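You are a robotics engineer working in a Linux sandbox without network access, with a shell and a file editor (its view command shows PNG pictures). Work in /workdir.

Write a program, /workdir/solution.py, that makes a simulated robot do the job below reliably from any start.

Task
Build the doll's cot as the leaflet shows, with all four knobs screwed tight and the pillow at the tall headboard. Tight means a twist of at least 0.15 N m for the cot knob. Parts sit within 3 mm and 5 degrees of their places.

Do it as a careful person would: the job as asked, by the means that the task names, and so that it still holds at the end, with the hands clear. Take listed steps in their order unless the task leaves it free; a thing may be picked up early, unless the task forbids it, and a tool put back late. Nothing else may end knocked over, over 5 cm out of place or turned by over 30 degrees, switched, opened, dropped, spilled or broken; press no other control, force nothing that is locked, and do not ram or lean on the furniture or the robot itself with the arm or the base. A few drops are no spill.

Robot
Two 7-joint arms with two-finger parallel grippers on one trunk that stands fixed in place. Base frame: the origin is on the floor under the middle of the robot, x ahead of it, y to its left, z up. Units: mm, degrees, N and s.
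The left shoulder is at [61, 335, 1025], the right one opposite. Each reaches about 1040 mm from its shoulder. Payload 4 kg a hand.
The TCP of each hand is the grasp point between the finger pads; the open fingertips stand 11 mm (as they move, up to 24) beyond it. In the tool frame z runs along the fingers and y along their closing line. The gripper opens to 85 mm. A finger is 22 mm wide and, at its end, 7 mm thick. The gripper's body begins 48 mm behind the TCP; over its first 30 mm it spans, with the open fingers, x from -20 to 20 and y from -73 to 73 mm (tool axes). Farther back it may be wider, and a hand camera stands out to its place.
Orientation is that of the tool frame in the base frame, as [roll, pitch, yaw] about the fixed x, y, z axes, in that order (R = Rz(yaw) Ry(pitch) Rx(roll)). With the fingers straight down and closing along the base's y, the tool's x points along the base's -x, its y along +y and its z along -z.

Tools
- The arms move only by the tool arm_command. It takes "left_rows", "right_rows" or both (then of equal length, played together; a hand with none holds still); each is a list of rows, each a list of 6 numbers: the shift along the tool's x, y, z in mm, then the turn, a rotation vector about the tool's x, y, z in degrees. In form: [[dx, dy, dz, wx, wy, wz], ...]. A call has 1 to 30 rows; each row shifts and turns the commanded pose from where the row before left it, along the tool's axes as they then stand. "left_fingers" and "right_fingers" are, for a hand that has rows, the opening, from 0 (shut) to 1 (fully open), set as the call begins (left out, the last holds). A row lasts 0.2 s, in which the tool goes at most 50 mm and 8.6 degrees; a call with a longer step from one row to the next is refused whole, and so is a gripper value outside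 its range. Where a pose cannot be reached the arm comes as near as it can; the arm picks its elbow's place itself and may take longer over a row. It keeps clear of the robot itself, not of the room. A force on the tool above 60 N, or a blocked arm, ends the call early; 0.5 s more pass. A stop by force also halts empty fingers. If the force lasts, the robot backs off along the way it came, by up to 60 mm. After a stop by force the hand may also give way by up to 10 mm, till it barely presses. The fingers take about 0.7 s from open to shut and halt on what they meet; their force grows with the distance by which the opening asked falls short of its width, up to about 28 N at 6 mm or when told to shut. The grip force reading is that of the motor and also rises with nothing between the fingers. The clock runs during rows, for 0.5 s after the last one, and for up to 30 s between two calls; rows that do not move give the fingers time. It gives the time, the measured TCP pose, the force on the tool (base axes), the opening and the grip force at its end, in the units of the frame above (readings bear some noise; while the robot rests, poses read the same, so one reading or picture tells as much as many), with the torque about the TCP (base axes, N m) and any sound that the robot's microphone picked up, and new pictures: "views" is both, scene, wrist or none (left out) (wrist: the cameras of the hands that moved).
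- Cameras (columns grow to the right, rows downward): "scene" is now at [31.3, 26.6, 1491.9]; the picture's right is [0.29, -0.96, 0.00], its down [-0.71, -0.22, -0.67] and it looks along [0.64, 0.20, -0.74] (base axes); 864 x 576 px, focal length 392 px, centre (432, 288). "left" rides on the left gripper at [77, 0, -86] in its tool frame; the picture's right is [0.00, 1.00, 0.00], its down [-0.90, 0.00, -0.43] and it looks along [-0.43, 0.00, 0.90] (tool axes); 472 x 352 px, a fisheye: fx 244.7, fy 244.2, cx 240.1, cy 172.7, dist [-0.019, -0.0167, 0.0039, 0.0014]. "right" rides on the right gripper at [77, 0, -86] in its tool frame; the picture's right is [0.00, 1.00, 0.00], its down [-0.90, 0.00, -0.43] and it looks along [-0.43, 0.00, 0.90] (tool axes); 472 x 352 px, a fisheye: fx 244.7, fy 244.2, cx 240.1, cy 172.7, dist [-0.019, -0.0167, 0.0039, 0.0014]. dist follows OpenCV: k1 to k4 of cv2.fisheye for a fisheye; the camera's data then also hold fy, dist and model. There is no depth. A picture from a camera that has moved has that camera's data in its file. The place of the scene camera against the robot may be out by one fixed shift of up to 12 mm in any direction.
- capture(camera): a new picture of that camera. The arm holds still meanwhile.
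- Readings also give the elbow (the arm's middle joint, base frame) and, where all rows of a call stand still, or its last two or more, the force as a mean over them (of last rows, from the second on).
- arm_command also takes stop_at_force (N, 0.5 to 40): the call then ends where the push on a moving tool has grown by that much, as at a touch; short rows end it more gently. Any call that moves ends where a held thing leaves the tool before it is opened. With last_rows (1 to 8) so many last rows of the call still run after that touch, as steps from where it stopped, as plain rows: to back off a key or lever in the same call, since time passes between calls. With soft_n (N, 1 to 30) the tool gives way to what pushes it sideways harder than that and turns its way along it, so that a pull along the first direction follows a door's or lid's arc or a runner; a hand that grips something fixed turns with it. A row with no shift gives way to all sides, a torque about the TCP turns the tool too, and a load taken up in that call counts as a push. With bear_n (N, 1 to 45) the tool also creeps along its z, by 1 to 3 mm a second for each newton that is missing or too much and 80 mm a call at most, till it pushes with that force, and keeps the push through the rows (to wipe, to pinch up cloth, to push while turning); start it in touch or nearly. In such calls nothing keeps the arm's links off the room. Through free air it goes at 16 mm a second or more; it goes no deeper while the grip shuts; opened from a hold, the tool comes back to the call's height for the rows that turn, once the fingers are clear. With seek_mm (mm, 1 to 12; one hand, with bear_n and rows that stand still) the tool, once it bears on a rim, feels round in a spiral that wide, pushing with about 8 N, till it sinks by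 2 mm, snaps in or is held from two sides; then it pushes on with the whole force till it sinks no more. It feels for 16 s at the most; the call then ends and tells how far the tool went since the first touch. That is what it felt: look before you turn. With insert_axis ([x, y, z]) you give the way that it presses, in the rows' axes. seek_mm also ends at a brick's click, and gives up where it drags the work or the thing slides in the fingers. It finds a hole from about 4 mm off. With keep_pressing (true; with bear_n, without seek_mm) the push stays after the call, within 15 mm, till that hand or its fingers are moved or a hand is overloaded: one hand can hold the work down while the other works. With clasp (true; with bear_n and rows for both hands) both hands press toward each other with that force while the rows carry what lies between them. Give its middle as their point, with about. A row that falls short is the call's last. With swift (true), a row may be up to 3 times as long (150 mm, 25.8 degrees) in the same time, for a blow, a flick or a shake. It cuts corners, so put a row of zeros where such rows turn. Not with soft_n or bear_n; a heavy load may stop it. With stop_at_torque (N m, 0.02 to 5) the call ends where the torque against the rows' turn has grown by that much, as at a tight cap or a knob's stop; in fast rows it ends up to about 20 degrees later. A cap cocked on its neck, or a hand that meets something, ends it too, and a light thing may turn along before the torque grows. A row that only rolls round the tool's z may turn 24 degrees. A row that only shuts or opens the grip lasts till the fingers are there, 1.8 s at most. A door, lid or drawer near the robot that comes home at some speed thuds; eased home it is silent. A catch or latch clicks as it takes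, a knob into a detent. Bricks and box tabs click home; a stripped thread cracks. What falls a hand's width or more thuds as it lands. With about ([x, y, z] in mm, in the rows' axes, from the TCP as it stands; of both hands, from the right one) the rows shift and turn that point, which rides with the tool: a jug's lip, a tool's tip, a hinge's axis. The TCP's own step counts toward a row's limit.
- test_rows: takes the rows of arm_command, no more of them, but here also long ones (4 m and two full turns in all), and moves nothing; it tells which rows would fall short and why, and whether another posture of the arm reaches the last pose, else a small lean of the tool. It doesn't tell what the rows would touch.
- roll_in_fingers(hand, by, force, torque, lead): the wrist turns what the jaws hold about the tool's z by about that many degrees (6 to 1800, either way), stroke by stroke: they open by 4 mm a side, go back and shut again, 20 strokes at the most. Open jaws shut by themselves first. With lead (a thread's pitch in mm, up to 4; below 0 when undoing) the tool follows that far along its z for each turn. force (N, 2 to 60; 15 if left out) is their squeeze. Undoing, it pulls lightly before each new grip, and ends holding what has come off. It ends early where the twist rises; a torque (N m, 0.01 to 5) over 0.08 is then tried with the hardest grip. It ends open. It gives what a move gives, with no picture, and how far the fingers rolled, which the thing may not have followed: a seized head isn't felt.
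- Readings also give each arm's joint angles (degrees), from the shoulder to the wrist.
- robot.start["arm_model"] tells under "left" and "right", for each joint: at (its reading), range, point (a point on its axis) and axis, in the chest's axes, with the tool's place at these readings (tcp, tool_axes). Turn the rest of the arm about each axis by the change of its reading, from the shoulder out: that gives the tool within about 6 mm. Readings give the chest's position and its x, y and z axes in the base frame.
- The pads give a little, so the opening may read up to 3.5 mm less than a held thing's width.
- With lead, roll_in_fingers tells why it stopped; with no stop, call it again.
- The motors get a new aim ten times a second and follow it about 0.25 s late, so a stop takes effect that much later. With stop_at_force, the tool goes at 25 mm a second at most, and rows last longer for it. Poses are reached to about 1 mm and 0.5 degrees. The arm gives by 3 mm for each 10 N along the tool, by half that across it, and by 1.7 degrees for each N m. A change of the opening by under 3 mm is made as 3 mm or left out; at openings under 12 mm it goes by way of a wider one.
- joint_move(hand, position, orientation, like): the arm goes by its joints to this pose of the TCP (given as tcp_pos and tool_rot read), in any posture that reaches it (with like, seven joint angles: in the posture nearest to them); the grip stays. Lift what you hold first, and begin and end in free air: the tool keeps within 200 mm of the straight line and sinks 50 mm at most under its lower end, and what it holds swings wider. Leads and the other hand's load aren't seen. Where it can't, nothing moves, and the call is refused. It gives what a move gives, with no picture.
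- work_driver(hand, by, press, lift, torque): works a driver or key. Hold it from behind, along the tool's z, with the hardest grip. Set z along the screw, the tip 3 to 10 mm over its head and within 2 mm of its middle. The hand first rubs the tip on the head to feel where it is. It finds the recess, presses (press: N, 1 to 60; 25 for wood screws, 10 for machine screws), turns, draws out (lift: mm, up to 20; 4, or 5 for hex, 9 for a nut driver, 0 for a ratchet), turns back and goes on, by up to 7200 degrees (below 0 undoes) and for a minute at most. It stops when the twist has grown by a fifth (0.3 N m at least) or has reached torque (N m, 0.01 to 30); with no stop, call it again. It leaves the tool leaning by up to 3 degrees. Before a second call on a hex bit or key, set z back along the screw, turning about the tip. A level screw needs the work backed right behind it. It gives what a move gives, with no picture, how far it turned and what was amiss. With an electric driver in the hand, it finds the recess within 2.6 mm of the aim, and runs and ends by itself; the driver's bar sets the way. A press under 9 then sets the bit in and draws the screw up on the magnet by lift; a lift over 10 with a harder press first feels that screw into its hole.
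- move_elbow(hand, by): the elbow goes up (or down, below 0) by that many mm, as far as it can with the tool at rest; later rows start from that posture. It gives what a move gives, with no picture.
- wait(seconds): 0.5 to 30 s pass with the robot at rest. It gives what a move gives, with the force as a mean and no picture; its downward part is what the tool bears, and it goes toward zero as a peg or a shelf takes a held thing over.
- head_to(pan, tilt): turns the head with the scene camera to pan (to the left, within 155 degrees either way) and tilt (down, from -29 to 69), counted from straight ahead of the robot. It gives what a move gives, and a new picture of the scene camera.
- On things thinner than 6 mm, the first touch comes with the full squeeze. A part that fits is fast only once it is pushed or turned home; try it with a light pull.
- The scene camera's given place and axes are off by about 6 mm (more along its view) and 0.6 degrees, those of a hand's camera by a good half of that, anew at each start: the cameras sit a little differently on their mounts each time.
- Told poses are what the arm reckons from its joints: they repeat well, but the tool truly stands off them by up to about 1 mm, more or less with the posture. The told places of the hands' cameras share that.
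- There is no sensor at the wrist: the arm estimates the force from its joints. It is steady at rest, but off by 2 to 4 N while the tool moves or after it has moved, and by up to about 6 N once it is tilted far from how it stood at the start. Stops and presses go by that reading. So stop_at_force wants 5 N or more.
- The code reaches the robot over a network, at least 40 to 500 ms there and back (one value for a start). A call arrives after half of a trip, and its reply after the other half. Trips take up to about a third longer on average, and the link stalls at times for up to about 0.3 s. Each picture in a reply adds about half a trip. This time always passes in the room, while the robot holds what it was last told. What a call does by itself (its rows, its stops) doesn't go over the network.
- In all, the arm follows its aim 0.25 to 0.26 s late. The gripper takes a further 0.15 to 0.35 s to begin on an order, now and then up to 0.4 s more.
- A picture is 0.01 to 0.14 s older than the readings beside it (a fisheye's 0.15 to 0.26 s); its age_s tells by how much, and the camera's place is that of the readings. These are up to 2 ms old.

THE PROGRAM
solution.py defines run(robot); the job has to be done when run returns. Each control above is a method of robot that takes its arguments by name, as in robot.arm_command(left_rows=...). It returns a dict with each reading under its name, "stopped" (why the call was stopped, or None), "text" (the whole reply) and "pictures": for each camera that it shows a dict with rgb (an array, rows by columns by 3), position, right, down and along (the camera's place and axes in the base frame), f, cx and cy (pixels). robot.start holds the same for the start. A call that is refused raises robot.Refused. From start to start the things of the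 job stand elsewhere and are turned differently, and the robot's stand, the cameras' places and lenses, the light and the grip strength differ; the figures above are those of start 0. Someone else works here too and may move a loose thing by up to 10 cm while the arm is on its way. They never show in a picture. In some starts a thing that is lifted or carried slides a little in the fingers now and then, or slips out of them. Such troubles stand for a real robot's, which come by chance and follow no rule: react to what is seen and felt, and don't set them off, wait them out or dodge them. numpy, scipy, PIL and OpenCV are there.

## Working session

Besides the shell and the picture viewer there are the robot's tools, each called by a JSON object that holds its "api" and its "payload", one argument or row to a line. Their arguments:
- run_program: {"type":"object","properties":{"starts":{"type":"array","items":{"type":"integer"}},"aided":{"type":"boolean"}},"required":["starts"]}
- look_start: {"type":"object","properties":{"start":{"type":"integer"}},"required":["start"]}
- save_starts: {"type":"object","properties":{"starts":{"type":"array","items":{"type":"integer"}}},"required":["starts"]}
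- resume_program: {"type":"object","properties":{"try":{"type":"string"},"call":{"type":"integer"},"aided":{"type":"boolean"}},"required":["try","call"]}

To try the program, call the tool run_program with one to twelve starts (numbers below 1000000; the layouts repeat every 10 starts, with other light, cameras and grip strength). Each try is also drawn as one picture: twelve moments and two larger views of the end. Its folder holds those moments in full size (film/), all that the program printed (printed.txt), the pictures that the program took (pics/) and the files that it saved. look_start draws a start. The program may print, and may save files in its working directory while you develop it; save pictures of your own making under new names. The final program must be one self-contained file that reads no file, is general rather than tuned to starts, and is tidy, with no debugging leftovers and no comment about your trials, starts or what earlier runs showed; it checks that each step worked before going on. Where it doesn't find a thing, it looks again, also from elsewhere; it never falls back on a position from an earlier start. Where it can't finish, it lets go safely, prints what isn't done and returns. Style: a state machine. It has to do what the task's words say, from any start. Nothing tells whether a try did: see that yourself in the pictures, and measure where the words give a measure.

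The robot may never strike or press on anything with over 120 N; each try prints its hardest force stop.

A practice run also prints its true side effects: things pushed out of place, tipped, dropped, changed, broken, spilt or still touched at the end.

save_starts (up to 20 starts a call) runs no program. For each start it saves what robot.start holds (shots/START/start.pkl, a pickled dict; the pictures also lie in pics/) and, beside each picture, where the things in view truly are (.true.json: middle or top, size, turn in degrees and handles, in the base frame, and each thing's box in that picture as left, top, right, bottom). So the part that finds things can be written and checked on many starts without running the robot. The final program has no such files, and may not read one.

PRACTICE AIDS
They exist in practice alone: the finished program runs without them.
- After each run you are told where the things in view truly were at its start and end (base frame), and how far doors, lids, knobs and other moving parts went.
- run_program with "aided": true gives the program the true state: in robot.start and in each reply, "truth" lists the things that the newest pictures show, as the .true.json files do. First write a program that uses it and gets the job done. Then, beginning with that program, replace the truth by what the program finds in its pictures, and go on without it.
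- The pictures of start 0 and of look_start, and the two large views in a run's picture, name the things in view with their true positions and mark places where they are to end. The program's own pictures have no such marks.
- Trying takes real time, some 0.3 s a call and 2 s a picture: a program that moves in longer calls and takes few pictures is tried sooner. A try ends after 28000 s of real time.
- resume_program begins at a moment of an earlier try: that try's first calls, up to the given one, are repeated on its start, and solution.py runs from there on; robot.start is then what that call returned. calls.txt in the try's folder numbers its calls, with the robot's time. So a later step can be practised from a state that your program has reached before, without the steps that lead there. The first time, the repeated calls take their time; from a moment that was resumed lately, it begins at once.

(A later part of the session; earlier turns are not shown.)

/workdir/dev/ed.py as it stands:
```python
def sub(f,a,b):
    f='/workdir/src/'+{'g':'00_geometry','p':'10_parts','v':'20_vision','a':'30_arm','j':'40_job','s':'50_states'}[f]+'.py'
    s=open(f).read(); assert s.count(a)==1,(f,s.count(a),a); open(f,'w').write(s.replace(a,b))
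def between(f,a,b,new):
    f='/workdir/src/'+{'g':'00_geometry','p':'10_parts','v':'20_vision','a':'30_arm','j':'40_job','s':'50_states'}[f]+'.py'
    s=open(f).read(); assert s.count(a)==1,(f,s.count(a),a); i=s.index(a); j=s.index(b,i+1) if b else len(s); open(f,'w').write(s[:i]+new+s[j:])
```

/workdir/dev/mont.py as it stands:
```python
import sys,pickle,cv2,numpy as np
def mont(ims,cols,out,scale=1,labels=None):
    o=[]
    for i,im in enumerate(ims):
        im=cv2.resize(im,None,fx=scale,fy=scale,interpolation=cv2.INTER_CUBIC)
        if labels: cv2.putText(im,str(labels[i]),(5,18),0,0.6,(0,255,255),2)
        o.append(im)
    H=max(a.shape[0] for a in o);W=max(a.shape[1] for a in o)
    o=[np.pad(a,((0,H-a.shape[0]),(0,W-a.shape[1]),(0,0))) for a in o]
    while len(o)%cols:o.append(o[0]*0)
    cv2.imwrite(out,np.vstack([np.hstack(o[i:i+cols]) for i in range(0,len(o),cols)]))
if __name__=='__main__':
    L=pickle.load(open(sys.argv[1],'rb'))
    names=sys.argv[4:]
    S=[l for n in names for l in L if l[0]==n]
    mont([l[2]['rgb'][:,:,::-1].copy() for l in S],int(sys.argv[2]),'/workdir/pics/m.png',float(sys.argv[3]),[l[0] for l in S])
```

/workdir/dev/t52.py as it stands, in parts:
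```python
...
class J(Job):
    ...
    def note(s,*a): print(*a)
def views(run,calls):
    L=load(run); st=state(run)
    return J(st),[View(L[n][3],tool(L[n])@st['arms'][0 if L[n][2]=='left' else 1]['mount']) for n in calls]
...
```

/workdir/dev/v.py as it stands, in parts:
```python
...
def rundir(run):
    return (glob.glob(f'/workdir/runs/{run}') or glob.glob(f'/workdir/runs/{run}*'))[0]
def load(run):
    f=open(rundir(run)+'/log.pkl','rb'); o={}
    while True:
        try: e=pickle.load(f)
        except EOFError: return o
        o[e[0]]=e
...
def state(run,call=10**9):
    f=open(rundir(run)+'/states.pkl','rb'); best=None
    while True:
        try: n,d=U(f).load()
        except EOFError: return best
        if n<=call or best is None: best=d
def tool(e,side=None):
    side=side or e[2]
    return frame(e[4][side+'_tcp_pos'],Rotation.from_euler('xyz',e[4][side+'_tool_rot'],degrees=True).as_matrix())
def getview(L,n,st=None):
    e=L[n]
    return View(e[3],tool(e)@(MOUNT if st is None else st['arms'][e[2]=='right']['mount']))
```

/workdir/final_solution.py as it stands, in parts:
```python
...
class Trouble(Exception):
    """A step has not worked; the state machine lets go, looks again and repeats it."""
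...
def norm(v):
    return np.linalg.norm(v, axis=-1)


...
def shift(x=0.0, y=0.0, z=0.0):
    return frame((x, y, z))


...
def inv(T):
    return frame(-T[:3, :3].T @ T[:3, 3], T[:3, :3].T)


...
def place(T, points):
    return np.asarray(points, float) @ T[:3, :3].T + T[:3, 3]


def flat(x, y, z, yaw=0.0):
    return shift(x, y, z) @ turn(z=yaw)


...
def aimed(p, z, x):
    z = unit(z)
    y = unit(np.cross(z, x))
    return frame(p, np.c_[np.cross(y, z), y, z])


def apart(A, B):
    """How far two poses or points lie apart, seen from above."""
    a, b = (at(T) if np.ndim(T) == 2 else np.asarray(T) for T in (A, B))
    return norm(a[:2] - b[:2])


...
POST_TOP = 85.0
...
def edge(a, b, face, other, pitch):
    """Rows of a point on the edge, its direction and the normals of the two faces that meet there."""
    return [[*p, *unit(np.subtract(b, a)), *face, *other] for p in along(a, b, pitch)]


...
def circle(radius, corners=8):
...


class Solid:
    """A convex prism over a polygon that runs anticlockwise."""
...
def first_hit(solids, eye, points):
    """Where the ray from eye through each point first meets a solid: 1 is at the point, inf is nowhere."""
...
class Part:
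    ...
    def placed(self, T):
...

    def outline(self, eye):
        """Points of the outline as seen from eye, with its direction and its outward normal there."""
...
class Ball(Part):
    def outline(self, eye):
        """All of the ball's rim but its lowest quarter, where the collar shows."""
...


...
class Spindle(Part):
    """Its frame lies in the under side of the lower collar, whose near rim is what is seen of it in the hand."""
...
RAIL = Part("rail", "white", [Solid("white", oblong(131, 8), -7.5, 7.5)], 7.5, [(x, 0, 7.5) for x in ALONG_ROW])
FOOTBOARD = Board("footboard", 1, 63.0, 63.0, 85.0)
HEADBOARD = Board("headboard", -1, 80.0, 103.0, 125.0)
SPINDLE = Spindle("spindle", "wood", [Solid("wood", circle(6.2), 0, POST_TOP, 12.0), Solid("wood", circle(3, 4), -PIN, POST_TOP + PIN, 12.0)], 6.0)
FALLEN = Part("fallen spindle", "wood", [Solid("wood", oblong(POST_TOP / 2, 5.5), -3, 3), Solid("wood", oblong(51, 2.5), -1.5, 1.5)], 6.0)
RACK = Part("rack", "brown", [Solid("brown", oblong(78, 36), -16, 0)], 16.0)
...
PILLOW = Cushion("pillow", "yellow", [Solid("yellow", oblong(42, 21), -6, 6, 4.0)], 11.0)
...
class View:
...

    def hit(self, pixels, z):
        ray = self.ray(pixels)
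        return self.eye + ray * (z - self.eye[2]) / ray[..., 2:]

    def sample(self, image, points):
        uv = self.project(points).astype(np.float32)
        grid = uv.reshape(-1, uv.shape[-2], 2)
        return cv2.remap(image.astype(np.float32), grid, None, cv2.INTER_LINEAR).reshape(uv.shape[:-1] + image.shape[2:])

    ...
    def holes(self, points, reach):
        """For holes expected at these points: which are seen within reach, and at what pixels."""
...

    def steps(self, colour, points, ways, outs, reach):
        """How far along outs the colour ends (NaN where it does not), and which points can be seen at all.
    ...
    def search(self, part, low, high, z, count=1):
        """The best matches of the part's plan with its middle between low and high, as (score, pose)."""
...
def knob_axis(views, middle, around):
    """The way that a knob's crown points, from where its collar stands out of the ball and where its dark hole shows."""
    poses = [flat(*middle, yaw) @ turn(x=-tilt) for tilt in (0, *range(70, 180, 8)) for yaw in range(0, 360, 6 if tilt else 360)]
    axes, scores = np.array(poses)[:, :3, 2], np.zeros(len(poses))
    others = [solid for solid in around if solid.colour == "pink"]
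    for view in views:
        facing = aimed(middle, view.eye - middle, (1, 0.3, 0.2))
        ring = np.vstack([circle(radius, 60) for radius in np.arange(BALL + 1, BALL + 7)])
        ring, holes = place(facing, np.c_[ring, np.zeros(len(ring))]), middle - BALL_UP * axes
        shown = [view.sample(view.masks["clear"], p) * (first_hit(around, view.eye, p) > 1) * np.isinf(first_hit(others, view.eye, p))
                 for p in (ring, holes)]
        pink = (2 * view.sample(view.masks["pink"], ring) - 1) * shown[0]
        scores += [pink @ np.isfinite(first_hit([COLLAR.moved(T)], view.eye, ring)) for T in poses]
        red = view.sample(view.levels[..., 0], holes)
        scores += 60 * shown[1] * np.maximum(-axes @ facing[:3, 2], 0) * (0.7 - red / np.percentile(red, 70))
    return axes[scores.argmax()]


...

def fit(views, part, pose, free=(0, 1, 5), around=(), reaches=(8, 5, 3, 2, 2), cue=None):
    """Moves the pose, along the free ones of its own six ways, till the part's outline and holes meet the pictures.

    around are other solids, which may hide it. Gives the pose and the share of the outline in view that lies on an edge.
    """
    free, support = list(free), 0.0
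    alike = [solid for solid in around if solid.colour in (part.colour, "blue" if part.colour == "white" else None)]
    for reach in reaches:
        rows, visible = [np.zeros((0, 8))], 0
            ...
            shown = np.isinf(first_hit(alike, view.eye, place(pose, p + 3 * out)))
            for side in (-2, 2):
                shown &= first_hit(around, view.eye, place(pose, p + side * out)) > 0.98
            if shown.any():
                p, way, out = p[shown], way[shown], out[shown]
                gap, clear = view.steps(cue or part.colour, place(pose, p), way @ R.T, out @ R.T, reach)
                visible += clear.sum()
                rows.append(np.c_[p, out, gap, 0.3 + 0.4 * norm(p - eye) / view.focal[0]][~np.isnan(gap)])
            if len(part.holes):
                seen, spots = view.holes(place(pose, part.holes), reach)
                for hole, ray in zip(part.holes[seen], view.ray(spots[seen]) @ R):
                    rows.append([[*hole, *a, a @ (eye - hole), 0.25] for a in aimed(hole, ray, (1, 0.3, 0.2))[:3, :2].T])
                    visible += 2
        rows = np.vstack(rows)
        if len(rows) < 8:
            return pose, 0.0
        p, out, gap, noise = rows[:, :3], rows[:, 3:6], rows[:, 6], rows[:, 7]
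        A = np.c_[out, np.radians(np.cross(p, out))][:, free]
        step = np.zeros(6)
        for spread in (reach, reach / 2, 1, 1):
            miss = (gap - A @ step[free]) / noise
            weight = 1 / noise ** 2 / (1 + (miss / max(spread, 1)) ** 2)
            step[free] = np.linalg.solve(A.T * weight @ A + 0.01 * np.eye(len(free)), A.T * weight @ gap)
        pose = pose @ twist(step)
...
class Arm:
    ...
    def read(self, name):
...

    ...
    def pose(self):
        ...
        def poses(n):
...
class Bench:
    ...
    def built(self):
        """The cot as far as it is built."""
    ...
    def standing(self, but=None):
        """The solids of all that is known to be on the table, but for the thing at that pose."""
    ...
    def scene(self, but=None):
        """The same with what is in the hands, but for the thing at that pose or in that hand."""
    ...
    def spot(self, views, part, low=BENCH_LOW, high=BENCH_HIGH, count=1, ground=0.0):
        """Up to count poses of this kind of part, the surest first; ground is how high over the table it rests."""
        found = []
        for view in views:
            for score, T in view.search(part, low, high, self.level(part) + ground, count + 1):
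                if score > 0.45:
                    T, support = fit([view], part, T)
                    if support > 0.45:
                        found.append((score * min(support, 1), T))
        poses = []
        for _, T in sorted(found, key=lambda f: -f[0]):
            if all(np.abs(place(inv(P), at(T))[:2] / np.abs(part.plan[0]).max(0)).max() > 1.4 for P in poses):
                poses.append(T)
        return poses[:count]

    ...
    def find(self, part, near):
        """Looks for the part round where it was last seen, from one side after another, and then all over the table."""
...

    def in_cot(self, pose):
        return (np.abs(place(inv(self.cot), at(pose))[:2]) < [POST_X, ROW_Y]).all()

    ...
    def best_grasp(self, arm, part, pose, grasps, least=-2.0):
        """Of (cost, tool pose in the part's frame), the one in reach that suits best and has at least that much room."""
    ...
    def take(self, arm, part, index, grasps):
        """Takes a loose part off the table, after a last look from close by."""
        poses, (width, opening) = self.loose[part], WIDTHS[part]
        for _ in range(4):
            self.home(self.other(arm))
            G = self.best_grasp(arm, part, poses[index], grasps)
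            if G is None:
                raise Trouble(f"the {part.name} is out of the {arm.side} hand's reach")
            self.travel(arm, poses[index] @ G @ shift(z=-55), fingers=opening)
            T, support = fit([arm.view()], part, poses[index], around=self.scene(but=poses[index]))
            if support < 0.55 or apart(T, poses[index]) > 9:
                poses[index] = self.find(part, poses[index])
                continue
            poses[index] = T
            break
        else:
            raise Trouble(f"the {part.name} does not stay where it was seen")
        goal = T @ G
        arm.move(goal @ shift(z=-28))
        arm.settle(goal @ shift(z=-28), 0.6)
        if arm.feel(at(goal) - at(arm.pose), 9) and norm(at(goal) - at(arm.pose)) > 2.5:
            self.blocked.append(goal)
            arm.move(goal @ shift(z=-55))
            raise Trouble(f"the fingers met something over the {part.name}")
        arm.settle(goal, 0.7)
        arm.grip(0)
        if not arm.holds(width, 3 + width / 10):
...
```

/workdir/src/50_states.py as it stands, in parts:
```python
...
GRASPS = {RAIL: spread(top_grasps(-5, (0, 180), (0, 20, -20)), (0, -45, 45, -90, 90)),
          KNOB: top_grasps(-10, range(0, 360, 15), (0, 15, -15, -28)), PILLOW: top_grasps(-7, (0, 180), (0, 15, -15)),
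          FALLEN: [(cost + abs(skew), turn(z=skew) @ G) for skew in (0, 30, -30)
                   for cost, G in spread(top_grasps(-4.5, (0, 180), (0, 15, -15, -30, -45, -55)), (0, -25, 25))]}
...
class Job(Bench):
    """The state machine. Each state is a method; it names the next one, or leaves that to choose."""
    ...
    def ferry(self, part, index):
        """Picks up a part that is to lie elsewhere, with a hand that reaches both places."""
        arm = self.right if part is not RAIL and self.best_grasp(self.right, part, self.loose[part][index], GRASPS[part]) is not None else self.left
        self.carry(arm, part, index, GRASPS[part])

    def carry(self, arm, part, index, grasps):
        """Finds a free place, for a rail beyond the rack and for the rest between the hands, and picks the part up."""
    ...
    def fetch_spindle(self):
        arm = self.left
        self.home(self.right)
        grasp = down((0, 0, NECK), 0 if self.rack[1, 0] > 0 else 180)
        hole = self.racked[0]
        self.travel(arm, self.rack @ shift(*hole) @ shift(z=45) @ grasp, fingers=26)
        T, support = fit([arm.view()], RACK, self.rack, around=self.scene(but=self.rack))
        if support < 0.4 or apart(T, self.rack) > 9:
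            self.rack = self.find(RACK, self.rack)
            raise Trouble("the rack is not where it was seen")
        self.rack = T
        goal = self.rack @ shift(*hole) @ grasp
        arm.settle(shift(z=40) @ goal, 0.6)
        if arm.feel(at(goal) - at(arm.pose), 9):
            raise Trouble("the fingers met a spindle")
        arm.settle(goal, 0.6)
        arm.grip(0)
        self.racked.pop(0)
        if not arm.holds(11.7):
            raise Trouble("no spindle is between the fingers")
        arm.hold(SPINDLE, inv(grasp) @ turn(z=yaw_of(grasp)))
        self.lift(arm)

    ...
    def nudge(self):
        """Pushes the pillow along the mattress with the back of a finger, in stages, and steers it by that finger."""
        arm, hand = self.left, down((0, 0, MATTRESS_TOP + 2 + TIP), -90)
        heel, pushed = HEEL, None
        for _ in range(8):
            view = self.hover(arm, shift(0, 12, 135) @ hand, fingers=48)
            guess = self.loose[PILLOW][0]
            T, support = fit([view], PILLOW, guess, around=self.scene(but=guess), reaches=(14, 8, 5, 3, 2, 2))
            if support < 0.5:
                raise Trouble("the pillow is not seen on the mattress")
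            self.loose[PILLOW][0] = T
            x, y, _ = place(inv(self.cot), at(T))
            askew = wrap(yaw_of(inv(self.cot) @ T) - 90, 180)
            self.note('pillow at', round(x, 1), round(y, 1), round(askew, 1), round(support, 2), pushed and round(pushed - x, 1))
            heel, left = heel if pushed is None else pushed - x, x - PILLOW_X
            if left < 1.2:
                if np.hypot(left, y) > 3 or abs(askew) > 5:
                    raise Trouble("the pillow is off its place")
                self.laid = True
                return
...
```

View /workdir/pics/m.png

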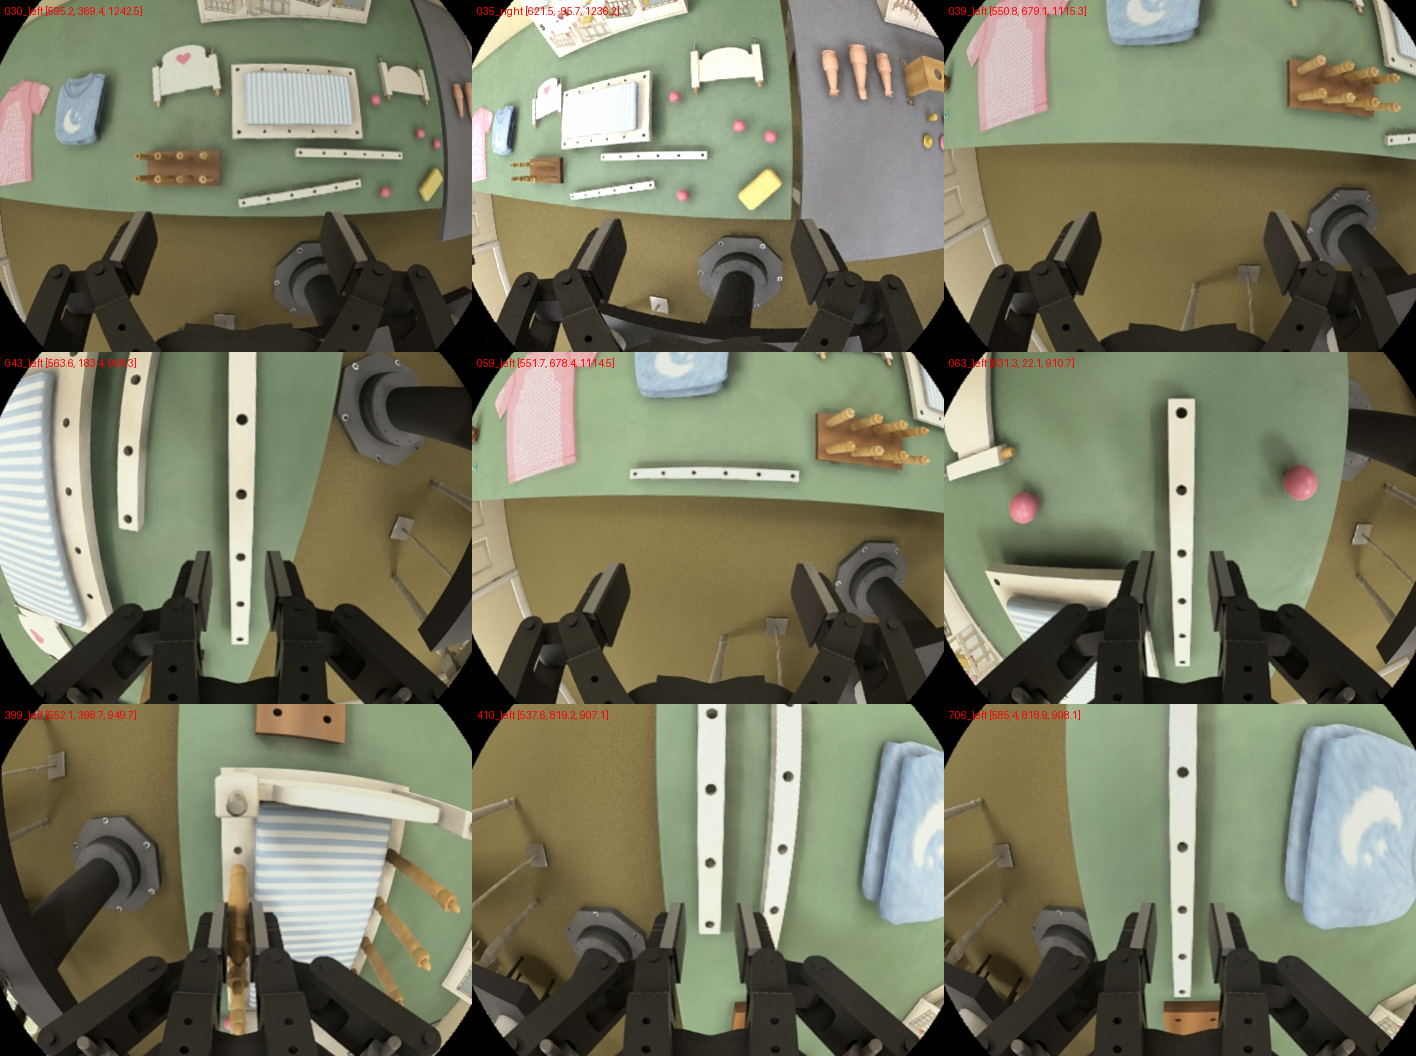

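```bash
cd /workdir
cat dev/v.py; cat dev/t56.py; grep -n -B1 -A2 "fit rail" runs/048_start60/trace.txt | cut -c1-200 | sed -n 1,60p
```

```text
import pickle,glob,sys,json
import numpy as np
np.set_printoptions(precision=2,suppress=True,linewidth=170)
for f in sorted(glob.glob('/workdir/src/*.py')): exec(compile(open(f).read(),f,'exec'))
sys.path.insert(0,'/workdir/dev')
from mont import mont
def overlay(view,items,S=2):
    im=cv2.resize(np.ascontiguousarray(view.rgb[:,:,::-1]),None,fx=S,fy=S,interpolation=cv2.INTER_CUBIC)
    for part,T in items:
        p,w,o=part.outline(place(inv(T),view.eye))
        for pts,c in ((p,(0,0,255)),(part.holes,(0,255,255))):
            if len(pts):
                for u in view.project(place(T,pts)):
                    x,y=np.int32(np.round((u+.5)*S-.5))
                    if 0<=x<im.shape[1] and 0<=y<im.shape[0]: cv2.circle(im,(int(x),int(y)),1,c,-1)
    return im
def classes(view):
    m=view.masks; im=np.full(view.rgb.shape,90,np.uint8)
    for k,c in dict(table=(0,140,0),white=(255,255,255),blue=(255,150,100),pink=(180,80,255),yellow=(0,255,255),brown=(20,70,140)).items(): im[m[k]]=c
    im[~m['clear']]//=4
    return im
def rundir(run):
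    return (glob.glob(f'/workdir/runs/{run}') or glob.glob(f'/workdir/runs/{run}*'))[0]
def load(run):
    f=open(rundir(run)+'/log.pkl','rb'); o={}
    while True:
        try: e=pickle.load(f)
        except EOFError: return o
        o[e[0]]=e
class U(pickle.Unpickler):
    def persistent_load(self,k): return globals()[k]
def state(run,call=10**9):
    f=open(rundir(run)+'/states.pkl','rb'); best=None
    while True:
        try: n,d=U(f).load()
        except EOFError: return best
        if n<=call or best is None: best=d
def tool(e,side=None):
    side=side or e[2]
    return frame(e[4][side+'_tcp_pos'],Rotation.from_euler('xyz',e[4][side+'_tool_rot'],degrees=True).as_matrix())
def getview(L,n,st=None):
    e=L[n]
    return View(e[3],tool(e)@(MOUNT if st is None else st['arms'][e[2]=='right']['mount']))
import glob,re,sys,collections
import numpy as np
# margins: fit supports by caller, highs by state
S=collections.defaultdict(list); H=collections.defaultdict(list); N=collections.defaultdict(list)
for d in sorted(sum([glob.glob(f'/workdir/runs/{r}_*') for r in sys.argv[1:]],[])):
    src='';st='';n=0;cnt=0
    for line in open(d+'/trace.txt'):
        w=line.split()
        if w and w[0].isdigit(): n=int(w[0]); src=w[4]
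        elif '## == ' in line:
            if cnt: N[st].append((cnt,d[-7:],n))
            st=w[-1]; cnt=0
        elif w and w[0]=='fit':
            if 'find' in src or 'seek' in src or 'calib' in src or 'overview' in src: continue
            name=line.split('fit ')[1].split(' s=')[0]; s=float(line.split(' s=')[1].split()[0])
            S[(st,name,src.split('<')[1])].append((s,d[-7:],n))
        elif '## high' in line:
            cnt+=1; H[st].append(float(line.split('[')[1].split(']')[0].split()[2]))
for k,v in sorted(S.items()):
    v.sort(); print(k,len(v),'med',v[len(v)//2][0],' '.join(f'{s}({d[-2:]}:{n})' for s,d,n in v[:5]))
for k,v in N.items(): print(k,collections.Counter(c for c,_,_ in v),sorted(v)[-3:])
64-     truth base(802,255,764)@-98.0/0 head(749,549,748)@-168.0/90 foot(829,-23,748)@-147.0/90 spin(580,565,798)@-90.0/0 spin(580,525,798)@-90.0/0 spin(580,485,798)@-90.0/0 spin(580,445,798)@-90.0/0 
65:     fit rail s=1.00 at [554.58 241.78 747.44] yaw 102.20 d [3.99 0.6  0.   0.   0.   0.2 ]
66:     fit rail s=1.00 at [632.39 233.66 747.44] yaw 95.31 d [ 1.61 -0.56  0.    0.    0.   -0.69]
67:     fit rail s=0.30 at [ 537.67 -184.98  747.44] yaw -0.22 d [-2.33  3.02  0.    0.    0.   -0.22]
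68:     fit rail s=0.96 at [554.61 240.52 747.44] yaw 101.99 d [-3.53  0.13  0.    0.    0.   -0.01]
69:     fit rail s=0.95 at [632.1  231.87 747.44] yaw 95.28 d [-4.11  0.33  0.    0.    0.   -0.72]
70:     fit rail s=0.50 at [738.53 283.93 747.44] yaw 82.13 d [-8.2   0.18  0.    0.    0.    1.13]
71-     fit knob s=1.00 at [681.77  54.58 755.94] yaw 0.00 d [-0.23 -1.42  0.    0.    0.    0.  ]
72-     fit knob s=1.00 at [556.74  -4.93 755.94] yaw -0.00 d [-1.26 -0.93  0.    0.    0.   -0.  ]
--
103-     truth base(802,255,764)@-98.0/0 head(749,549,748)@-168.0/90 foot(829,-23,748)@-147.0/90 spin(580,565,798)@-90.0/0 spin(580,525,798)@-90.0/0 spin(580,485,798)@-90.0/0 spin(580,445,798)@-90.0/0
104:     fit rail s=1.00 at [554.6  241.45 747.44] yaw 102.15 d [-0.33  0.05  0.    0.    0.   -0.05]
105-32 76.9 l arm_c move<take<carry<ferry<clear_way<step<dev_step  p [554.1, 241.0, 793.8] r [179.9, 0.1, -78.0] F [-1.2, 0.5, 0.9] M [-0.13, -0.11, -0.18] op 27.7 0.1 j [1, 44, -15, 93, 15, 44, 56]  
106-33 77.9 l arm_c move<settle<take<carry<ferry<clear_way<step  p [554.9, 241.5, 793.6] r [179.9, 0.1, -78.0] F [-1.3, -0.8, 1.3] M [0.12, -0.11, -0.23] op 27.7 0.0 j [1, 44, -15, 93, 15, 44, 56]  
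--
127-     truth base(802,255,764)@-98.0/0 head(749,549,748)@-168.0/90 foot(829,-23,748)@-147.0/90 spin(580,565,798)@-90.0/0 spin(580,525,798)@-90.0/0 spin(580,485,798)@-90.0/0 spin(580,445,798)@-90.0/0
128:     fit rail s=1.00 at [631.74 232.9  747.44] yaw 95.22 d [-0.7   0.71  0.    0.    0.   -0.08]
129-51 107.4 l arm_c move<take<carry<ferry<clear_way<step<dev_step  p [631.7, 233.0, 793.8] r [-180.0, 0.2, -84.7] F [-1.3, 0.9, 2.7] M [-0.06, -0.13, -0.28] op 28.7 0.1 j [1, 52, -17, 75, 16, 55, 64]
130-52 109.4 l arm_c slide<feel<take<carry<ferry<clear_way<step {'stop_at_force': 9} p [632.2, 233.0, 766.0] r [-180.0, 0.2, -84.7] F [-0.6, 0.9, 3.6] M [-0.01, -0.02, -0.02] op 28.7 0.1 j [1, 55, -16
--
604-     truth base(622,265,764)@-89.0/0 head(624,143,828)@-89.0/0 foot(620,387,820)@91.0/0 spin(555,336,814)@-89.0/0 spin(557,240,814)@-89.0/0 spin(687,338,814)@-89.0/0 spin(688,242,814)@-89.0/0 spin
605:     fit rail s=1.00 at [536.41 741.63 747.44] yaw -90.32 d [ 0.21  0.19  0.    0.    0.   -0.32]
606-356 595.6 l arm_c move<take<fetch<fetch_rail<step<dev_step  p [536.2, 741.6, 794.3] r [-179.8, -0.2, 89.9] F [-0.2, -0.2, -0.1] M [0.09, -0.02, -0.24] op 25.7 0.0 j [-33, 58, 18, 62, -16, 63, -39]
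607-357 597.8 l arm_c slide<feel<take<fetch<fetch_rail<step<dev_step {'stop_at_force': 9} p [536.1, 741.4, 766.2] r [-179.9, -0.2, 89.9] F [-1.2, 0.8, 1.7] M [-0.09, -0.06, -0.11] op 25.7 0.0 j [-33, 
--
620-     truth base(622,265,764)@-89.0/0 head(624,143,828)@-89.0/0 foot(620,387,820)@91.0/0 spin(555,336,814)@-89.0/0 spin(557,240,814)@-89.0/0 spin(687,338,814)@-89.0/0 spin(688,242,814)@-89.0/0 spin
621:     fit rail s=0.95 at [687.94 273.97 887.44] yaw -89.00 d [-0.44 -0.12 -0.   -0.    0.    0.13]
622-  ## rail in hand [-0.44 -0.12 -0.   -0.    0.    0.13] 0.95
623-     fit cot s=0.84 at [621.51 264.82 771.94] yaw 90.96 d [-0.1   0.5   0.    0.    0.    0.13]
--
638-     truth base(622,265,764)@-89.0/0 head(624,143,828)@-89.0/0 foot(620,387,820)@91.0/0 spin(555,336,814)@-89.0/0 spin(557,240,814)@-89.0/0 spin(687,338,814)@-89.0/0 spin(688,242,814)@-89.0/0 spin
639:     fit rail s=1.00 at [581.34 741.23 747.44] yaw -90.24 d [ 0.61 -0.88  0.    0.    0.   -0.24]
640-377 633.6 l arm_c move<take<fetch<fetch_rail<step<dev_step  p [581.8, 740.6, 793.9] r [-179.9, 0.1, 89.8] F [-1.2, -1.2, 1.0] M [0.13, -0.08, -0.33] op 28.1 0.2 j [-32, 63, 17, 50, -16, 69, -44]  
641-378 634.5 l arm_c move<settle<take<fetch<fetch_rail<step<dev_step  p [581.4, 741.6, 793.6] r [-179.9, 0.0, 89.8] F [0.4, -1.9, 1.3] M [0.18, 0.13, -0.25] op 28.1 0.0 j [-32, 63, 17, 50, -16, 69, -
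--
656-     truth base(622,265,764)@-89.0/0 head(624,143,828)@-89.0/0 foot(620,387,820)@91.0/0 spin(555,336,814)@-89.0/0 spin(557,240,814)@-89.0/0 spin(687,338,814)@-89.0/0 spin(688,242,814)@-89.0/0 spin
657:     fit rail s=0.83 at [555.56 271.93 887.44] yaw -89.14 d [-0.63 -0.12 -0.   -0.   -0.    0.  ]
658-  ## rail in hand [-0.63 -0.12 -0.   -0.   -0.    0.  ] 0.83
659-     fit cot s=0.97 at [621.43 264.95 771.94] yaw 91.02 d [-0.04 -0.25  0.    0.    0.    0.04]
```

```bash
cd /workdir && cat > dev/t60.py <<'EOF'
exec(open('/workdir/dev/v.py').read())
import re,collections
def fit2(views, part, pose, free=(0, 1, 5), around=(), reaches=(8, 5, 3, 2, 2), cue=None):
    T,s=fit(views,part,pose,free,around,reaches,cue)
    alike = [solid for solid in around if solid.colour in (part.colour, "blue" if part.colour == "white" else None)]
    view=views[0]; R, eye = T[:3, :3], place(inv(T), view.eye)
    p, way, out = part.outline(eye)
    shown = np.isinf(first_hit(alike, view.eye, place(T, p + 3 * out)))
    for side in (-2, 2): shown &= first_hit(around, view.eye, place(T, p + side * out)) > 0.98
    if not shown.any(): return T,s,np.zeros(2),np.zeros(2)
    p, way, out = p[shown], way[shown], out[shown]
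    gap, clear = view.steps(cue or part.colour, place(T, p), way @ R.T, out @ R.T, 2)
    on=np.abs(np.nan_to_num(gap,nan=99))<0.5+2*(0.3 + 0.4 * norm(p - eye) / view.focal[0])
    k=np.abs(out[:,:2]).argmax(1)
    return T,s,np.bincount(k[clear|on],minlength=2),np.bincount(k[on],minlength=2)
def mkjob(st):
    j=Job.__new__(Job); d=dict(st); d.pop('arms'); j.__dict__.update(d); j.loose.setdefault(FALLEN,[]); return j
def cases(run):
    L=load(run); out=[]; n=0; src=''
    for line in open(rundir(run)+'/trace.txt'):
        w=line.split()
        if w and w[0].isdigit(): n=int(w[0]); src=w[4]
        elif w and w[0]=='fit' and n in L and src.startswith(('view<take','view<hover','view<plug','view<fetch_spindle')):
            name=line.split('fit ')[1].split(' s=')[0]; s=float(line.split(' s=')[1].split()[0])
            if src.startswith(('view<hover','view<plug')) and name not in ('cot','pillow'): continue
            p=[float(x) for x in line.split('at [')[1].split(']')[0].split()]; yaw=float(line.split('yaw ')[1].split()[0])
            if s<0.55: continue
            out.append((n,src,name,s,flat(*p,yaw)))
    return L,out
if __name__=='__main__':
  res=[]
  for run in sys.argv[2:]:
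    L,cs=cases(run)
    for n,src,name,s,T in cs:
        st=state(run,n-1); job=mkjob(st); view=getview(L,n,st)
        if name=='knob': continue
        part=job.built() if name=='cot' else {p.name:p for p in (RAIL,PILLOW,RACK,FOOTBOARD,HEADBOARD,FALLEN)}[name]
        but=job.cot if name=='cot' else job.rack if name=='rack' else min(job.loose[part],key=lambda P:apart(P,T)) if job.loose[part] else None
        around=job.standing(but)
        for side,a in zip(('left','right'),st['arms']):
            if a['load'] and name=='cot': around+=a['load'].placed(tool(L[n],side)@a['held'])
        key=(name,src.split('<step')[0].split('<')[-1],len(job.boards)>0)
        row=[]
        for d in [(0,0),(30,0),(-30,0),(90,0),(-48,0),(0,25),(0,-25)]:
            if d!=(0,0) and name in('cot','rack') and len(job.spindles) not in (0,5): continue
            G=T@shift(*d); T2,s2,vis,met=fit2([view],part,G,around=around)
            row.append((d,s2,apart(T2,G),vis,met))
        res.append((run,n,key,row))
    print(run,len(res),flush=True)
  pickle.dump(res,open(sys.argv[1],'wb'))
EOF
R=$(ls runs | grep '^048_'); A=$(echo "$R" | head -6); B=$(echo "$R" | tail -6); (time python dev/t60.py /tmp/a.pkl $A) > /tmp/a.log 2>&1 & (python dev/t60.py /tmp/b.pkl $B) > /tmp/b.log 2>&1; wait; tail -n 8 /tmp/a.log /tmp/b.log
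```

```text
==> /tmp/a.log <==
048_start3 185
048_start48 251
048_start49 316
048_start51 382

real	1m12.403s
user	1m8.423s
sys	0m0.588s

==> /tmp/b.log <==
048_start52 65
048_start54 138
048_start57 204
048_start60 268
048_start65 332
048_start66 397
```

```bash
cd /workdir && cat > dev/t61.py <<'EOF'
import pickle,collections,numpy as np,sys
res=sum([pickle.load(open(f,'rb')) for f in sys.argv[1:]],[])
G=collections.defaultdict(list)
for r in res: G[r[2]].append(r)
for k,v in sorted(G.items()):
    thr={'cot':0.6,'rack':0.4}.get(k[0],0.55)
    tr=sorted(((min((r[3][0][4]+1)/(r[3][0][3]+1)),r[0][-2:],r[1],r[3][0][3],r[3][0][4]) for r in v),key=lambda t:t[0])
    print(k,len(v),'true weakest:',' '.join(f'{w:.2f}({a}:{n} {m}/{vi})' for w,a,n,vi,m in tr[:3]),'min vis',np.min([t[3] for t in tr],0))
    D=collections.defaultdict(list)
    for r in v:
        for d,s,ap,vis,met in r[3][1:]:
            D[d].append((s>=thr and ap<=9, min((met+1)/(vis+1))))
    for d,l in D.items():
        acc=sorted(w for a,w in l if a)
        if acc: print('     ',d,f'accepted {len(acc)}/{len(l)}; weakest',np.round(np.percentile(acc,[0,50,90,100]),2))
EOF
python dev/t61.py /tmp/a.pkl /tmp/b.pkl
```

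```text
('cot', 'bring_near', True) 13 true weakest: 0.73(t3:126 [71 75]/[97 80]) 0.76(48:142 [74 76]/[98 80]) 0.93(66:167 [83 79]/[89 81]) min vis [88 76]
('cot', 'lay_pillow', True) 11 true weakest: 0.88(60:921 [30 67]/[31 76]) 0.90(57:972 [23 63]/[25 70]) 0.93(52:969 [27 73]/[28 79]) min vis [22 65]
('cot', 'nudge', True) 44 true weakest: 0.82(60:932 [38 76]/[40 93]) 0.85(51:985 [32 78]/[32 92]) 0.86(51:968 [30 85]/[31 99]) min vis [29 84]
('cot', 'press_board', True) 37 true weakest: 0.92(60:163 [34 81]/[37 81]) 0.93(60:98 [56 51]/[60 53]) 0.95(65:183 [37 78]/[39 80]) min vis [37 42]
('cot', 'screw', True) 47 true weakest: 0.75(48:941 [42 94]/[ 43 125]) 0.76(60:620 [24 84]/[ 32 100]) 0.79(57:932 [44 67]/[50 85]) min vis [24 50]
('cot', 'set_board', False) 24 true weakest: 0.07(66:148 [ 1 62]/[27 63]) 0.10(t3:104 [ 2 59]/[28 63]) 0.16(t3:107 [ 4 56]/[30 62]) min vis [24 59]
      (-30, 0) accepted 15/24; weakest [0.03 0.06 0.12 0.18]
      (-48, 0) accepted 20/24; weakest [0.03 0.05 0.07 0.18]
('cot', 'set_board', True) 24 true weakest: 0.67(t1:147 [  5 107]/[  8 107]) 0.76(60:148 [31 84]/[41 84]) 0.81(60:143 [ 21 116]/[ 26 116]) min vis [ 6 61]
      (-48, 0) accepted 12/24; weakest [0.05 0.07 0.08 0.1 ]
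('cot', 'set_knob', True) 107 true weakest: 0.61(49:592 [19 45]/[32 50]) 0.62(54:608 [17 52]/[28 55]) 0.62(54:656 [17 43]/[28 48]) min vis [20 14]
('cot', 'set_rail', True) 48 true weakest: 0.81(54:421 [12 32]/[15 33]) 0.84(60:365 [25 35]/[29 42]) 0.86(49:430 [35 89]/[41 97]) min vis [15 33]
('cot', 'set_spindle', True) 192 true weakest: 0.17(60:303 [ 0 87]/[ 5 90]) 0.33(51:228 [ 1 80]/[ 5 82]) 0.33(65:230 [ 1 74]/[ 5 76]) min vis [ 1 38]
      (30, 0) accepted 35/48; weakest [0.04 0.18 0.25 0.44]
      (-30, 0) accepted 10/48; weakest [0.04 0.09 0.12 0.13]
      (90, 0) accepted 45/48; weakest [0.04 0.54 0.71 0.77]
      (-48, 0) accepted 31/48; weakest [0.12 0.57 0.71 0.85]
('footboard', 'fetch_board', False) 14 true weakest: 0.93(57:83 [52 39]/[54 42]) 0.93(49:92 [53 55]/[57 58]) 0.93(65:84 [52 42]/[55 45]) min vis [54 42]
('headboard', 'fetch_board', True) 14 true weakest: 0.94(t3:146 [57 49]/[61 51]) 0.95(65:143 [54 40]/[57 41]) 0.95(54:151 [55 44]/[58 45]) min vis [57 40]
('pillow', 'fetch_pillow', True) 14 true weakest: 0.54(57:965 [ 6 34]/[12 34]) 0.85(51:916 [10 28]/[12 30]) 0.92(t1:925 [11 29]/[12 31]) min vis [12 28]
      (30, 0) accepted 1/14; weakest [0.14 0.14 0.14 0.14]
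      (-30, 0) accepted 3/14; weakest [0.14 0.14 0.14 0.14]
('pillow', 'nudge', True) 44 true weakest: 1.00(t1:965 [12 34]/[12 34]) 1.00(t1:974 [12 34]/[12 34]) 1.00(t1:981 [12 34]/[12 34]) min vis [12 34]
      (30, 0) accepted 33/44; weakest [0.1  0.14 0.14 0.14]
      (-30, 0) accepted 24/44; weakest [0.1  0.14 0.14 0.14]
('rack', 'fetch_spindle', True) 97 true weakest: 0.59(22:310 [12 40]/[21 41]) 0.62(57:381 [12 45]/[20 45]) 0.62(66:395 [12 46]/[20 46]) min vis [ 6 34]
      (30, 0) accepted 22/24; weakest [0.04 0.1  0.11 0.11]
      (-30, 0) accepted 16/24; weakest [0.05 0.07 0.08 0.08]
      (90, 0) accepted 12/24; weakest [0.08 0.08 0.1  0.11]
      (-48, 0) accepted 15/24; weakest [0.11 0.14 0.14 0.14]
('rail', 'clear_way', False) 25 true weakest: 1.00(t1:31 [ 3 85]/[ 3 85]) 1.00(t1:49 [ 3 84]/[ 3 84]) 1.00(22:31 [ 3 83]/[ 3 83]) min vis [ 0 54]
      (30, 0) accepted 25/25; weakest [0.14 0.25 0.27 1.  ]
      (-30, 0) accepted 25/25; weakest [0.14 0.25 0.25 0.25]
      (90, 0) accepted 25/25; weakest [0.25 0.25 0.25 0.88]
      (-48, 0) accepted 25/25; weakest [0.25 0.25 0.25 0.25]
('rail', 'fetch_rail', True) 24 true weakest: 1.00(t1:369 [ 3 86]/[ 3 86]) 1.00(t1:400 [ 3 86]/[ 3 86]) 1.00(22:356 [ 0 84]/[ 0 84]) min vis [ 0 74]
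      (30, 0) accepted 24/24; weakest [0.14 0.25 0.25 0.25]
      (-30, 0) accepted 24/24; weakest [0.14 0.25 0.25 0.25]
      (90, 0) accepted 24/24; weakest [0.25 0.25 0.25 0.4 ]
      (-48, 0) accepted 24/24; weakest [0.14 0.25 0.25 0.25]
```

```bash
cd /workdir && cat > dev/t62.py <<'EOF'
import glob,re,numpy as np
for d in sorted(glob.glob('/workdir/runs/0[2-4]*')):
    try: lines=open(d+'/trace.txt').read().split('\n')
    except: continue
    last={};n=0;src='';grips=[];st=''
    for line in lines:
        w=line.split()
        if w and w[0].isdigit() and len(w)>4:
            n=int(w[0]);src=w[4];t=w[1]
            m=re.search(r' p \[([^\]]*)\]',line)
            if m and ('grip' in src or 'let_go' in src): grips.append((n,np.array(eval(m.group(1)))))
        elif w and w[0]=='truth':
            now={}
            for m in re.finditer(r'(\w+)\((-?\d+),(-?\d+),(-?\d+)\)@([-\d.]+)',line):
                now.setdefault(m.group(1),[]).append(np.array([float(x) for x in m.groups()[1:]]))
            for k in ('base','head','foot','pill','rail','knob','spin'):
                if k in now:
                    if k in last and len(now[k])==len(last[k][1]):
                        n0,old=last[k]
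                        for a,b in zip(old,now[k]):
                            dd=b-a
                            if 15<np.hypot(*dd[:2])<115 and abs(dd[2])<2 and a[2]<(800 if k=='spin' else 770) and min(np.hypot(*(b-o)[:2]) for o in old)>12 and min(np.hypot(*(a-o)[:2]) for o in now[k])>12:
                                if not any(n0<=g<=n and np.hypot(*(p[:2]-a[:2]))<140 for g,p in grips) and (k!='knob' or n-n0<8):
                                    print(d[-11:],k,n0,n,t,src[:50],'from',a,'d',dd,round(np.degrees(np.arctan2(dd[1],dd[0]))))
                    last[k]=(n,now[k])
EOF
python dev/t62.py | grep -v knob | head -50; python dev/t62.py | grep -c knob
```

```text
035_start31 base 45 48 115.2 view<take<ferry<clear_way<step<dev_step from [735. 249. 764. -91.] d [83. 13.  0.  0.] 9
036_start40 spin 133 136 272.4 view<take<fetch_board<step<dev_step from [620. 565. 798. -90.] d [-15.  -4.   0.   1.] -165
036_start48 spin 161 164 365.8 view<take<fetch_board<step<dev_step from [580. 525. 798. -90.] d [-11. -14.  -1.   3.] -128
036_start49 rail 43 46 103.9 view<take<ferry<clear_way<step<dev_step from [550. 259. 747. -81.] d [ 61. -78.   0.   1.] -52
/048_start3 base 28 31 78.5 view<take<carry<ferry<clear_way<step<dev_step from [780. 240. 764.   2.] d [10. 80.  0. -2.] 83
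3
```

```bash
cd /workdir/dev && cat > /tmp/ed3.py <<'EOF'
exec(open('ed.py').read())
between('v', "def fit(views", "            if len(part.holes):", '''def edges_seen(view, part, pose, around, reach, cue=None):
    """Rows of a point of the outline in view, its outward normal, how far along that an edge lies (or NaN) and how unsure that is."""
    R, eye = pose[:3, :3], place(inv(pose), view.eye)
    p, way, out = part.outline(eye)
    alike = [solid for solid in around if solid.colour in (part.colour, "blue" if part.colour == "white" else None)]
    shown = np.isinf(first_hit(alike, view.eye, place(pose, p + 3 * out)))
    for side in (-2, 2):
        shown &= first_hit(around, view.eye, place(pose, p + side * out)) > 0.98
    if not shown.any():
        return np.zeros((0, 8))
    p, way, out = p[shown], way[shown], out[shown]
    gap, clear = view.steps(cue or part.colour, place(pose, p), way @ R.T, out @ R.T, reach)
    return np.c_[p, out, gap, 0.3 + 0.4 * norm(p - eye) / view.focal[0]][clear | ~np.isnan(gap)]


def ends_show(view, part, pose, around):
    """Whether the part ends where the pose has it end. Its sides alone match as well where it has been slid along them."""
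    rows = edges_seen(view, part, pose, around, 2)
    gaps = rows[np.abs(rows[:, 3]) > np.abs(rows[:, 4]), 6]
    return (np.abs(gaps) < 2).sum() + 1 > 0.35 * (len(gaps) + 1)


def fit(views, part, pose, free=(0, 1, 5), around=(), reaches=(8, 5, 3, 2, 2), cue=None):
    """Moves the pose, along the free ones of its own six ways, till the part's outline and holes meet the pictures.

    around are other solids, which may hide it. Gives the pose and the share of the outline in view that lies on an edge.
    """
    free, support = list(free), 0.0
    for reach in reaches:
        rows = [edges_seen(view, part, pose, around, reach, cue) for view in views]
        for view in views:
            R, eye = pose[:3, :3], place(inv(pose), view.eye)
''')
sub('v', """                    visible += 2
        rows = np.vstack(rows)
""", """        rows = np.vstack(rows)
        visible, rows = len(rows), rows[~np.isnan(rows[:, 6])]
""")
sub('v', """        for view in views:
            R, eye = pose[:3, :3], place(inv(pose), view.eye)
            if len(part.holes):
                seen, spots = view.holes(place(pose, part.holes), reach)
                for hole, ray in zip(part.holes[seen], view.ray(spots[seen]) @ R):
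                    rows.append([[*hole, *a, a @ (eye - hole), 0.25] for a in aimed(hole, ray, (1, 0.3, 0.2))[:3, :2].T])
""", """        for view in views if len(part.holes) else ():
            seen, spots = view.holes(place(pose, part.holes), reach)
            eye = place(inv(pose), view.eye)
            for hole, ray in zip(part.holes[seen], view.ray(spots[seen]) @ pose[:3, :3]):
                rows.append([[*hole, *a, a @ (eye - hole), 0.25] for a in aimed(hole, ray, (1, 0.3, 0.2))[:3, :2].T])
""")
between('v', "    def hit(self", "    def sample", "")
sub('j', "score * min(support, 1)", "score * support")
sub('j', """    def in_cot(self, pose):""", """    def confirm(self, view, part, pose, least):
        \"\"\"The part's pose as measured anew, or None if it no longer lies about where it did.\"\"\"
        around = self.scene(but=pose)
        T, support = fit([view], part, pose, around=around)
        return T if support > least and apart(T, pose) < 9 and ends_show(view, part, T, around) else None

    def in_cot(self, pose):""")
sub('j', """            T, support = fit([arm.view()], part, poses[index], around=self.scene(but=poses[index]))
            if support < 0.55 or apart(T, poses[index]) > 9:
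                poses[index] = self.find(part, poses[index])
                continue
            poses[index] = T
            break
        else:
            raise Trouble(f"the {part.name} does not stay where it was seen")
        goal = T @ G
""", """            T = self.confirm(arm.view(), part, poses[index], 0.55)
            if T is not None:
                break
            self.note('NOT THERE', part.name)
            poses[index] = self.find(part, poses[index])
        else:
            raise Trouble(f"the {part.name} does not stay where it was seen")
        poses[index], goal = T, T @ G
""")
sub('s', """        T, support = fit([arm.view()], RACK, self.rack, around=self.scene(but=self.rack))
        if support < 0.4 or apart(T, self.rack) > 9:
""", """        T = self.confirm(arm.view(), RACK, self.rack, 0.4)
        if T is None:
""")
sub('s', """            if support < 0.5:
                raise Trouble("the pillow is not seen on the mattress")
""", """            if support < 0.5:
                self.lost = PILLOW
                raise Trouble("the pillow is not seen on the mattress")
""")
sub('s', """        arm = self.right if part is not RAIL and self.best_grasp(self.right, part, self.loose[part][index], GRASPS[part]) is not None else self.left
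        self.carry(arm, part, index, GRASPS[part])
""", """        grasp = self.best_grasp(self.right, part, self.loose[part][index], GRASPS[part])
        self.carry(self.left if part is RAIL or grasp is None else self.right, part, index, GRASPS[part])
""")
sub('p', """SPINDLE = Spindle("spindle", "wood", [Solid("wood", circle(6.2), 0, POST_TOP, 12.0), Solid""", """SPINDLE = Spindle("spindle", "wood", [Solid("wood", circle(6.2), 0, POST_TOP, 12.0),
                                      Solid""")
EOF
python /tmp/ed3.py; cd ..; python - <<'EOF'
import glob
for d in sorted(glob.glob('/workdir/runs/048_*')+glob.glob('/workdir/runs/040_*')):
    st='';seq=[]
    for line in open(d+'/trace.txt'):
        if '## == ' in line:
            if seq and st in('set_rail',): print(d[-11:],st,seq)
            st=line.split()[-1];seq=[]
        elif '## high' in line: seq.append(float(line.split('[')[1].split(']')[0].split()[2]))
EOF
```

```text
040_start40 set_rail [15.3, 0.1]
040_start40 set_rail [15.6, 0.6]
040_start45 set_rail [15.3, 0.4]
040_start45 set_rail [15.1, 0.3]
040_start46 set_rail [18.7, 8.5, 8.3, 7.9, 8.1, 7.8, 8.2, 7.8, 0.3]
040_start46 set_rail [0.4]
040_start47 set_rail [15.8, 0.6]
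040_start47 set_rail [0.3]
040_start48 set_rail [23.1, 15.6, 0.5]
040_start48 set_rail [15.4, 0.4]
040_start49 set_rail [23.2, 19.5, 13.8, 10.7, 9.6, 7.8, 9.9, 10.8, 8.3, 8.7, 8.2, -0.3]
040_start49 set_rail [22.9, 15.5, 8.7, 9.0, 8.9, 0.1]
040_start50 set_rail [15.6, 0.5]
040_start50 set_rail [0.4]
040_start51 set_rail [23.2, 18.9, 7.1, -0.0]
040_start51 set_rail [23.2, 15.5, 5.9, 8.0, 11.3, 8.7, 9.7, 11.0, 8.5, 8.5, 4.5, 6.9, 10.4]
040_start51 set_rail [19.0, 7.8, 7.9, 7.7, 9.5, 7.8, 9.7, 11.0, 8.3, 8.1, 4.6, 5.1, 8.5]
040_start51 set_rail [11.7, 9.8, 7.7, 7.8, 7.7, 7.9, 9.4, 7.6, 7.8, 9.0, 7.6, 9.2, 7.3]
040_start51 set_rail [23.1, 15.8, 11.6, 8.9, 8.8, 8.8, 8.6, 8.7, -0.0]
040_start52 set_rail [15.7, 0.7]
040_start52 set_rail [23.2, 15.7, 9.0, 8.6, 9.0, 0.7]
040_start53 set_rail [15.5, 0.4]
040_start53 set_rail [15.6, 0.5]
040_start54 set_rail [15.4, 8.2, 8.3, 7.4, 10.0, 7.7, 8.5, 10.1, 0.3]
040_start54 set_rail [15.4, 0.4]
040_start56 set_rail [7.6, -0.0]
040_start56 set_rail [22.1, 9.8, 7.6, -0.2]
/048_start1 set_rail [19.0, -0.0]
/048_start1 set_rail [0.7]
048_start22 set_rail [7.5, 9.8, 7.9, 8.2, 8.2, 7.9, 8.0, 8.1, -0.0]
048_start22 set_rail [15.3, 0.7]
/048_start3 set_rail [7.5, 10.2, 8.0, 8.1, 11.4, 6.5, 8.6, 7.4, 7.3, 8.9, -1.0]
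/048_start3 set_rail [8.0, 8.4, 7.9, 7.8, 8.0, 0.3]
048_start48 set_rail [0.3]
048_start48 set_rail [8.4, 8.5, 8.3, 8.0, 8.2, 8.0, 8.3, 8.1, 0.2]
048_start49 set_rail [22.9, 15.2, 0.3]
048_start49 set_rail [-0.2]
048_start51 set_rail [0.4]
048_start51 set_rail [7.8, 8.0, 7.8, -0.3]
048_start52 set_rail [15.5, 0.5]
048_start52 set_rail [15.5, 0.4]
048_start54 set_rail [7.5, 11.8, 5.5, 0.3]
048_start54 set_rail [8.4, 7.7, 8.0, 8.1, 8.4, 6.2, 8.4, 0.1]
048_start57 set_rail [0.1]
048_start57 set_rail [15.4, 0.7]
048_start60 set_rail [7.3, 0.2]
048_start60 set_rail [15.8, 0.8]
048_start65 set_rail [7.9, 5.4, 7.9, 8.0, 8.0, 8.2, 7.8, 7.8, 8.2, 7.4, 7.8, 7.7, -0.0]
048_start65 set_rail [8.3, 11.5, 8.5, -0.1]
048_start66 set_rail [8.2, 9.9, 7.9, -0.0]
048_start66 set_rail [0.6]
```

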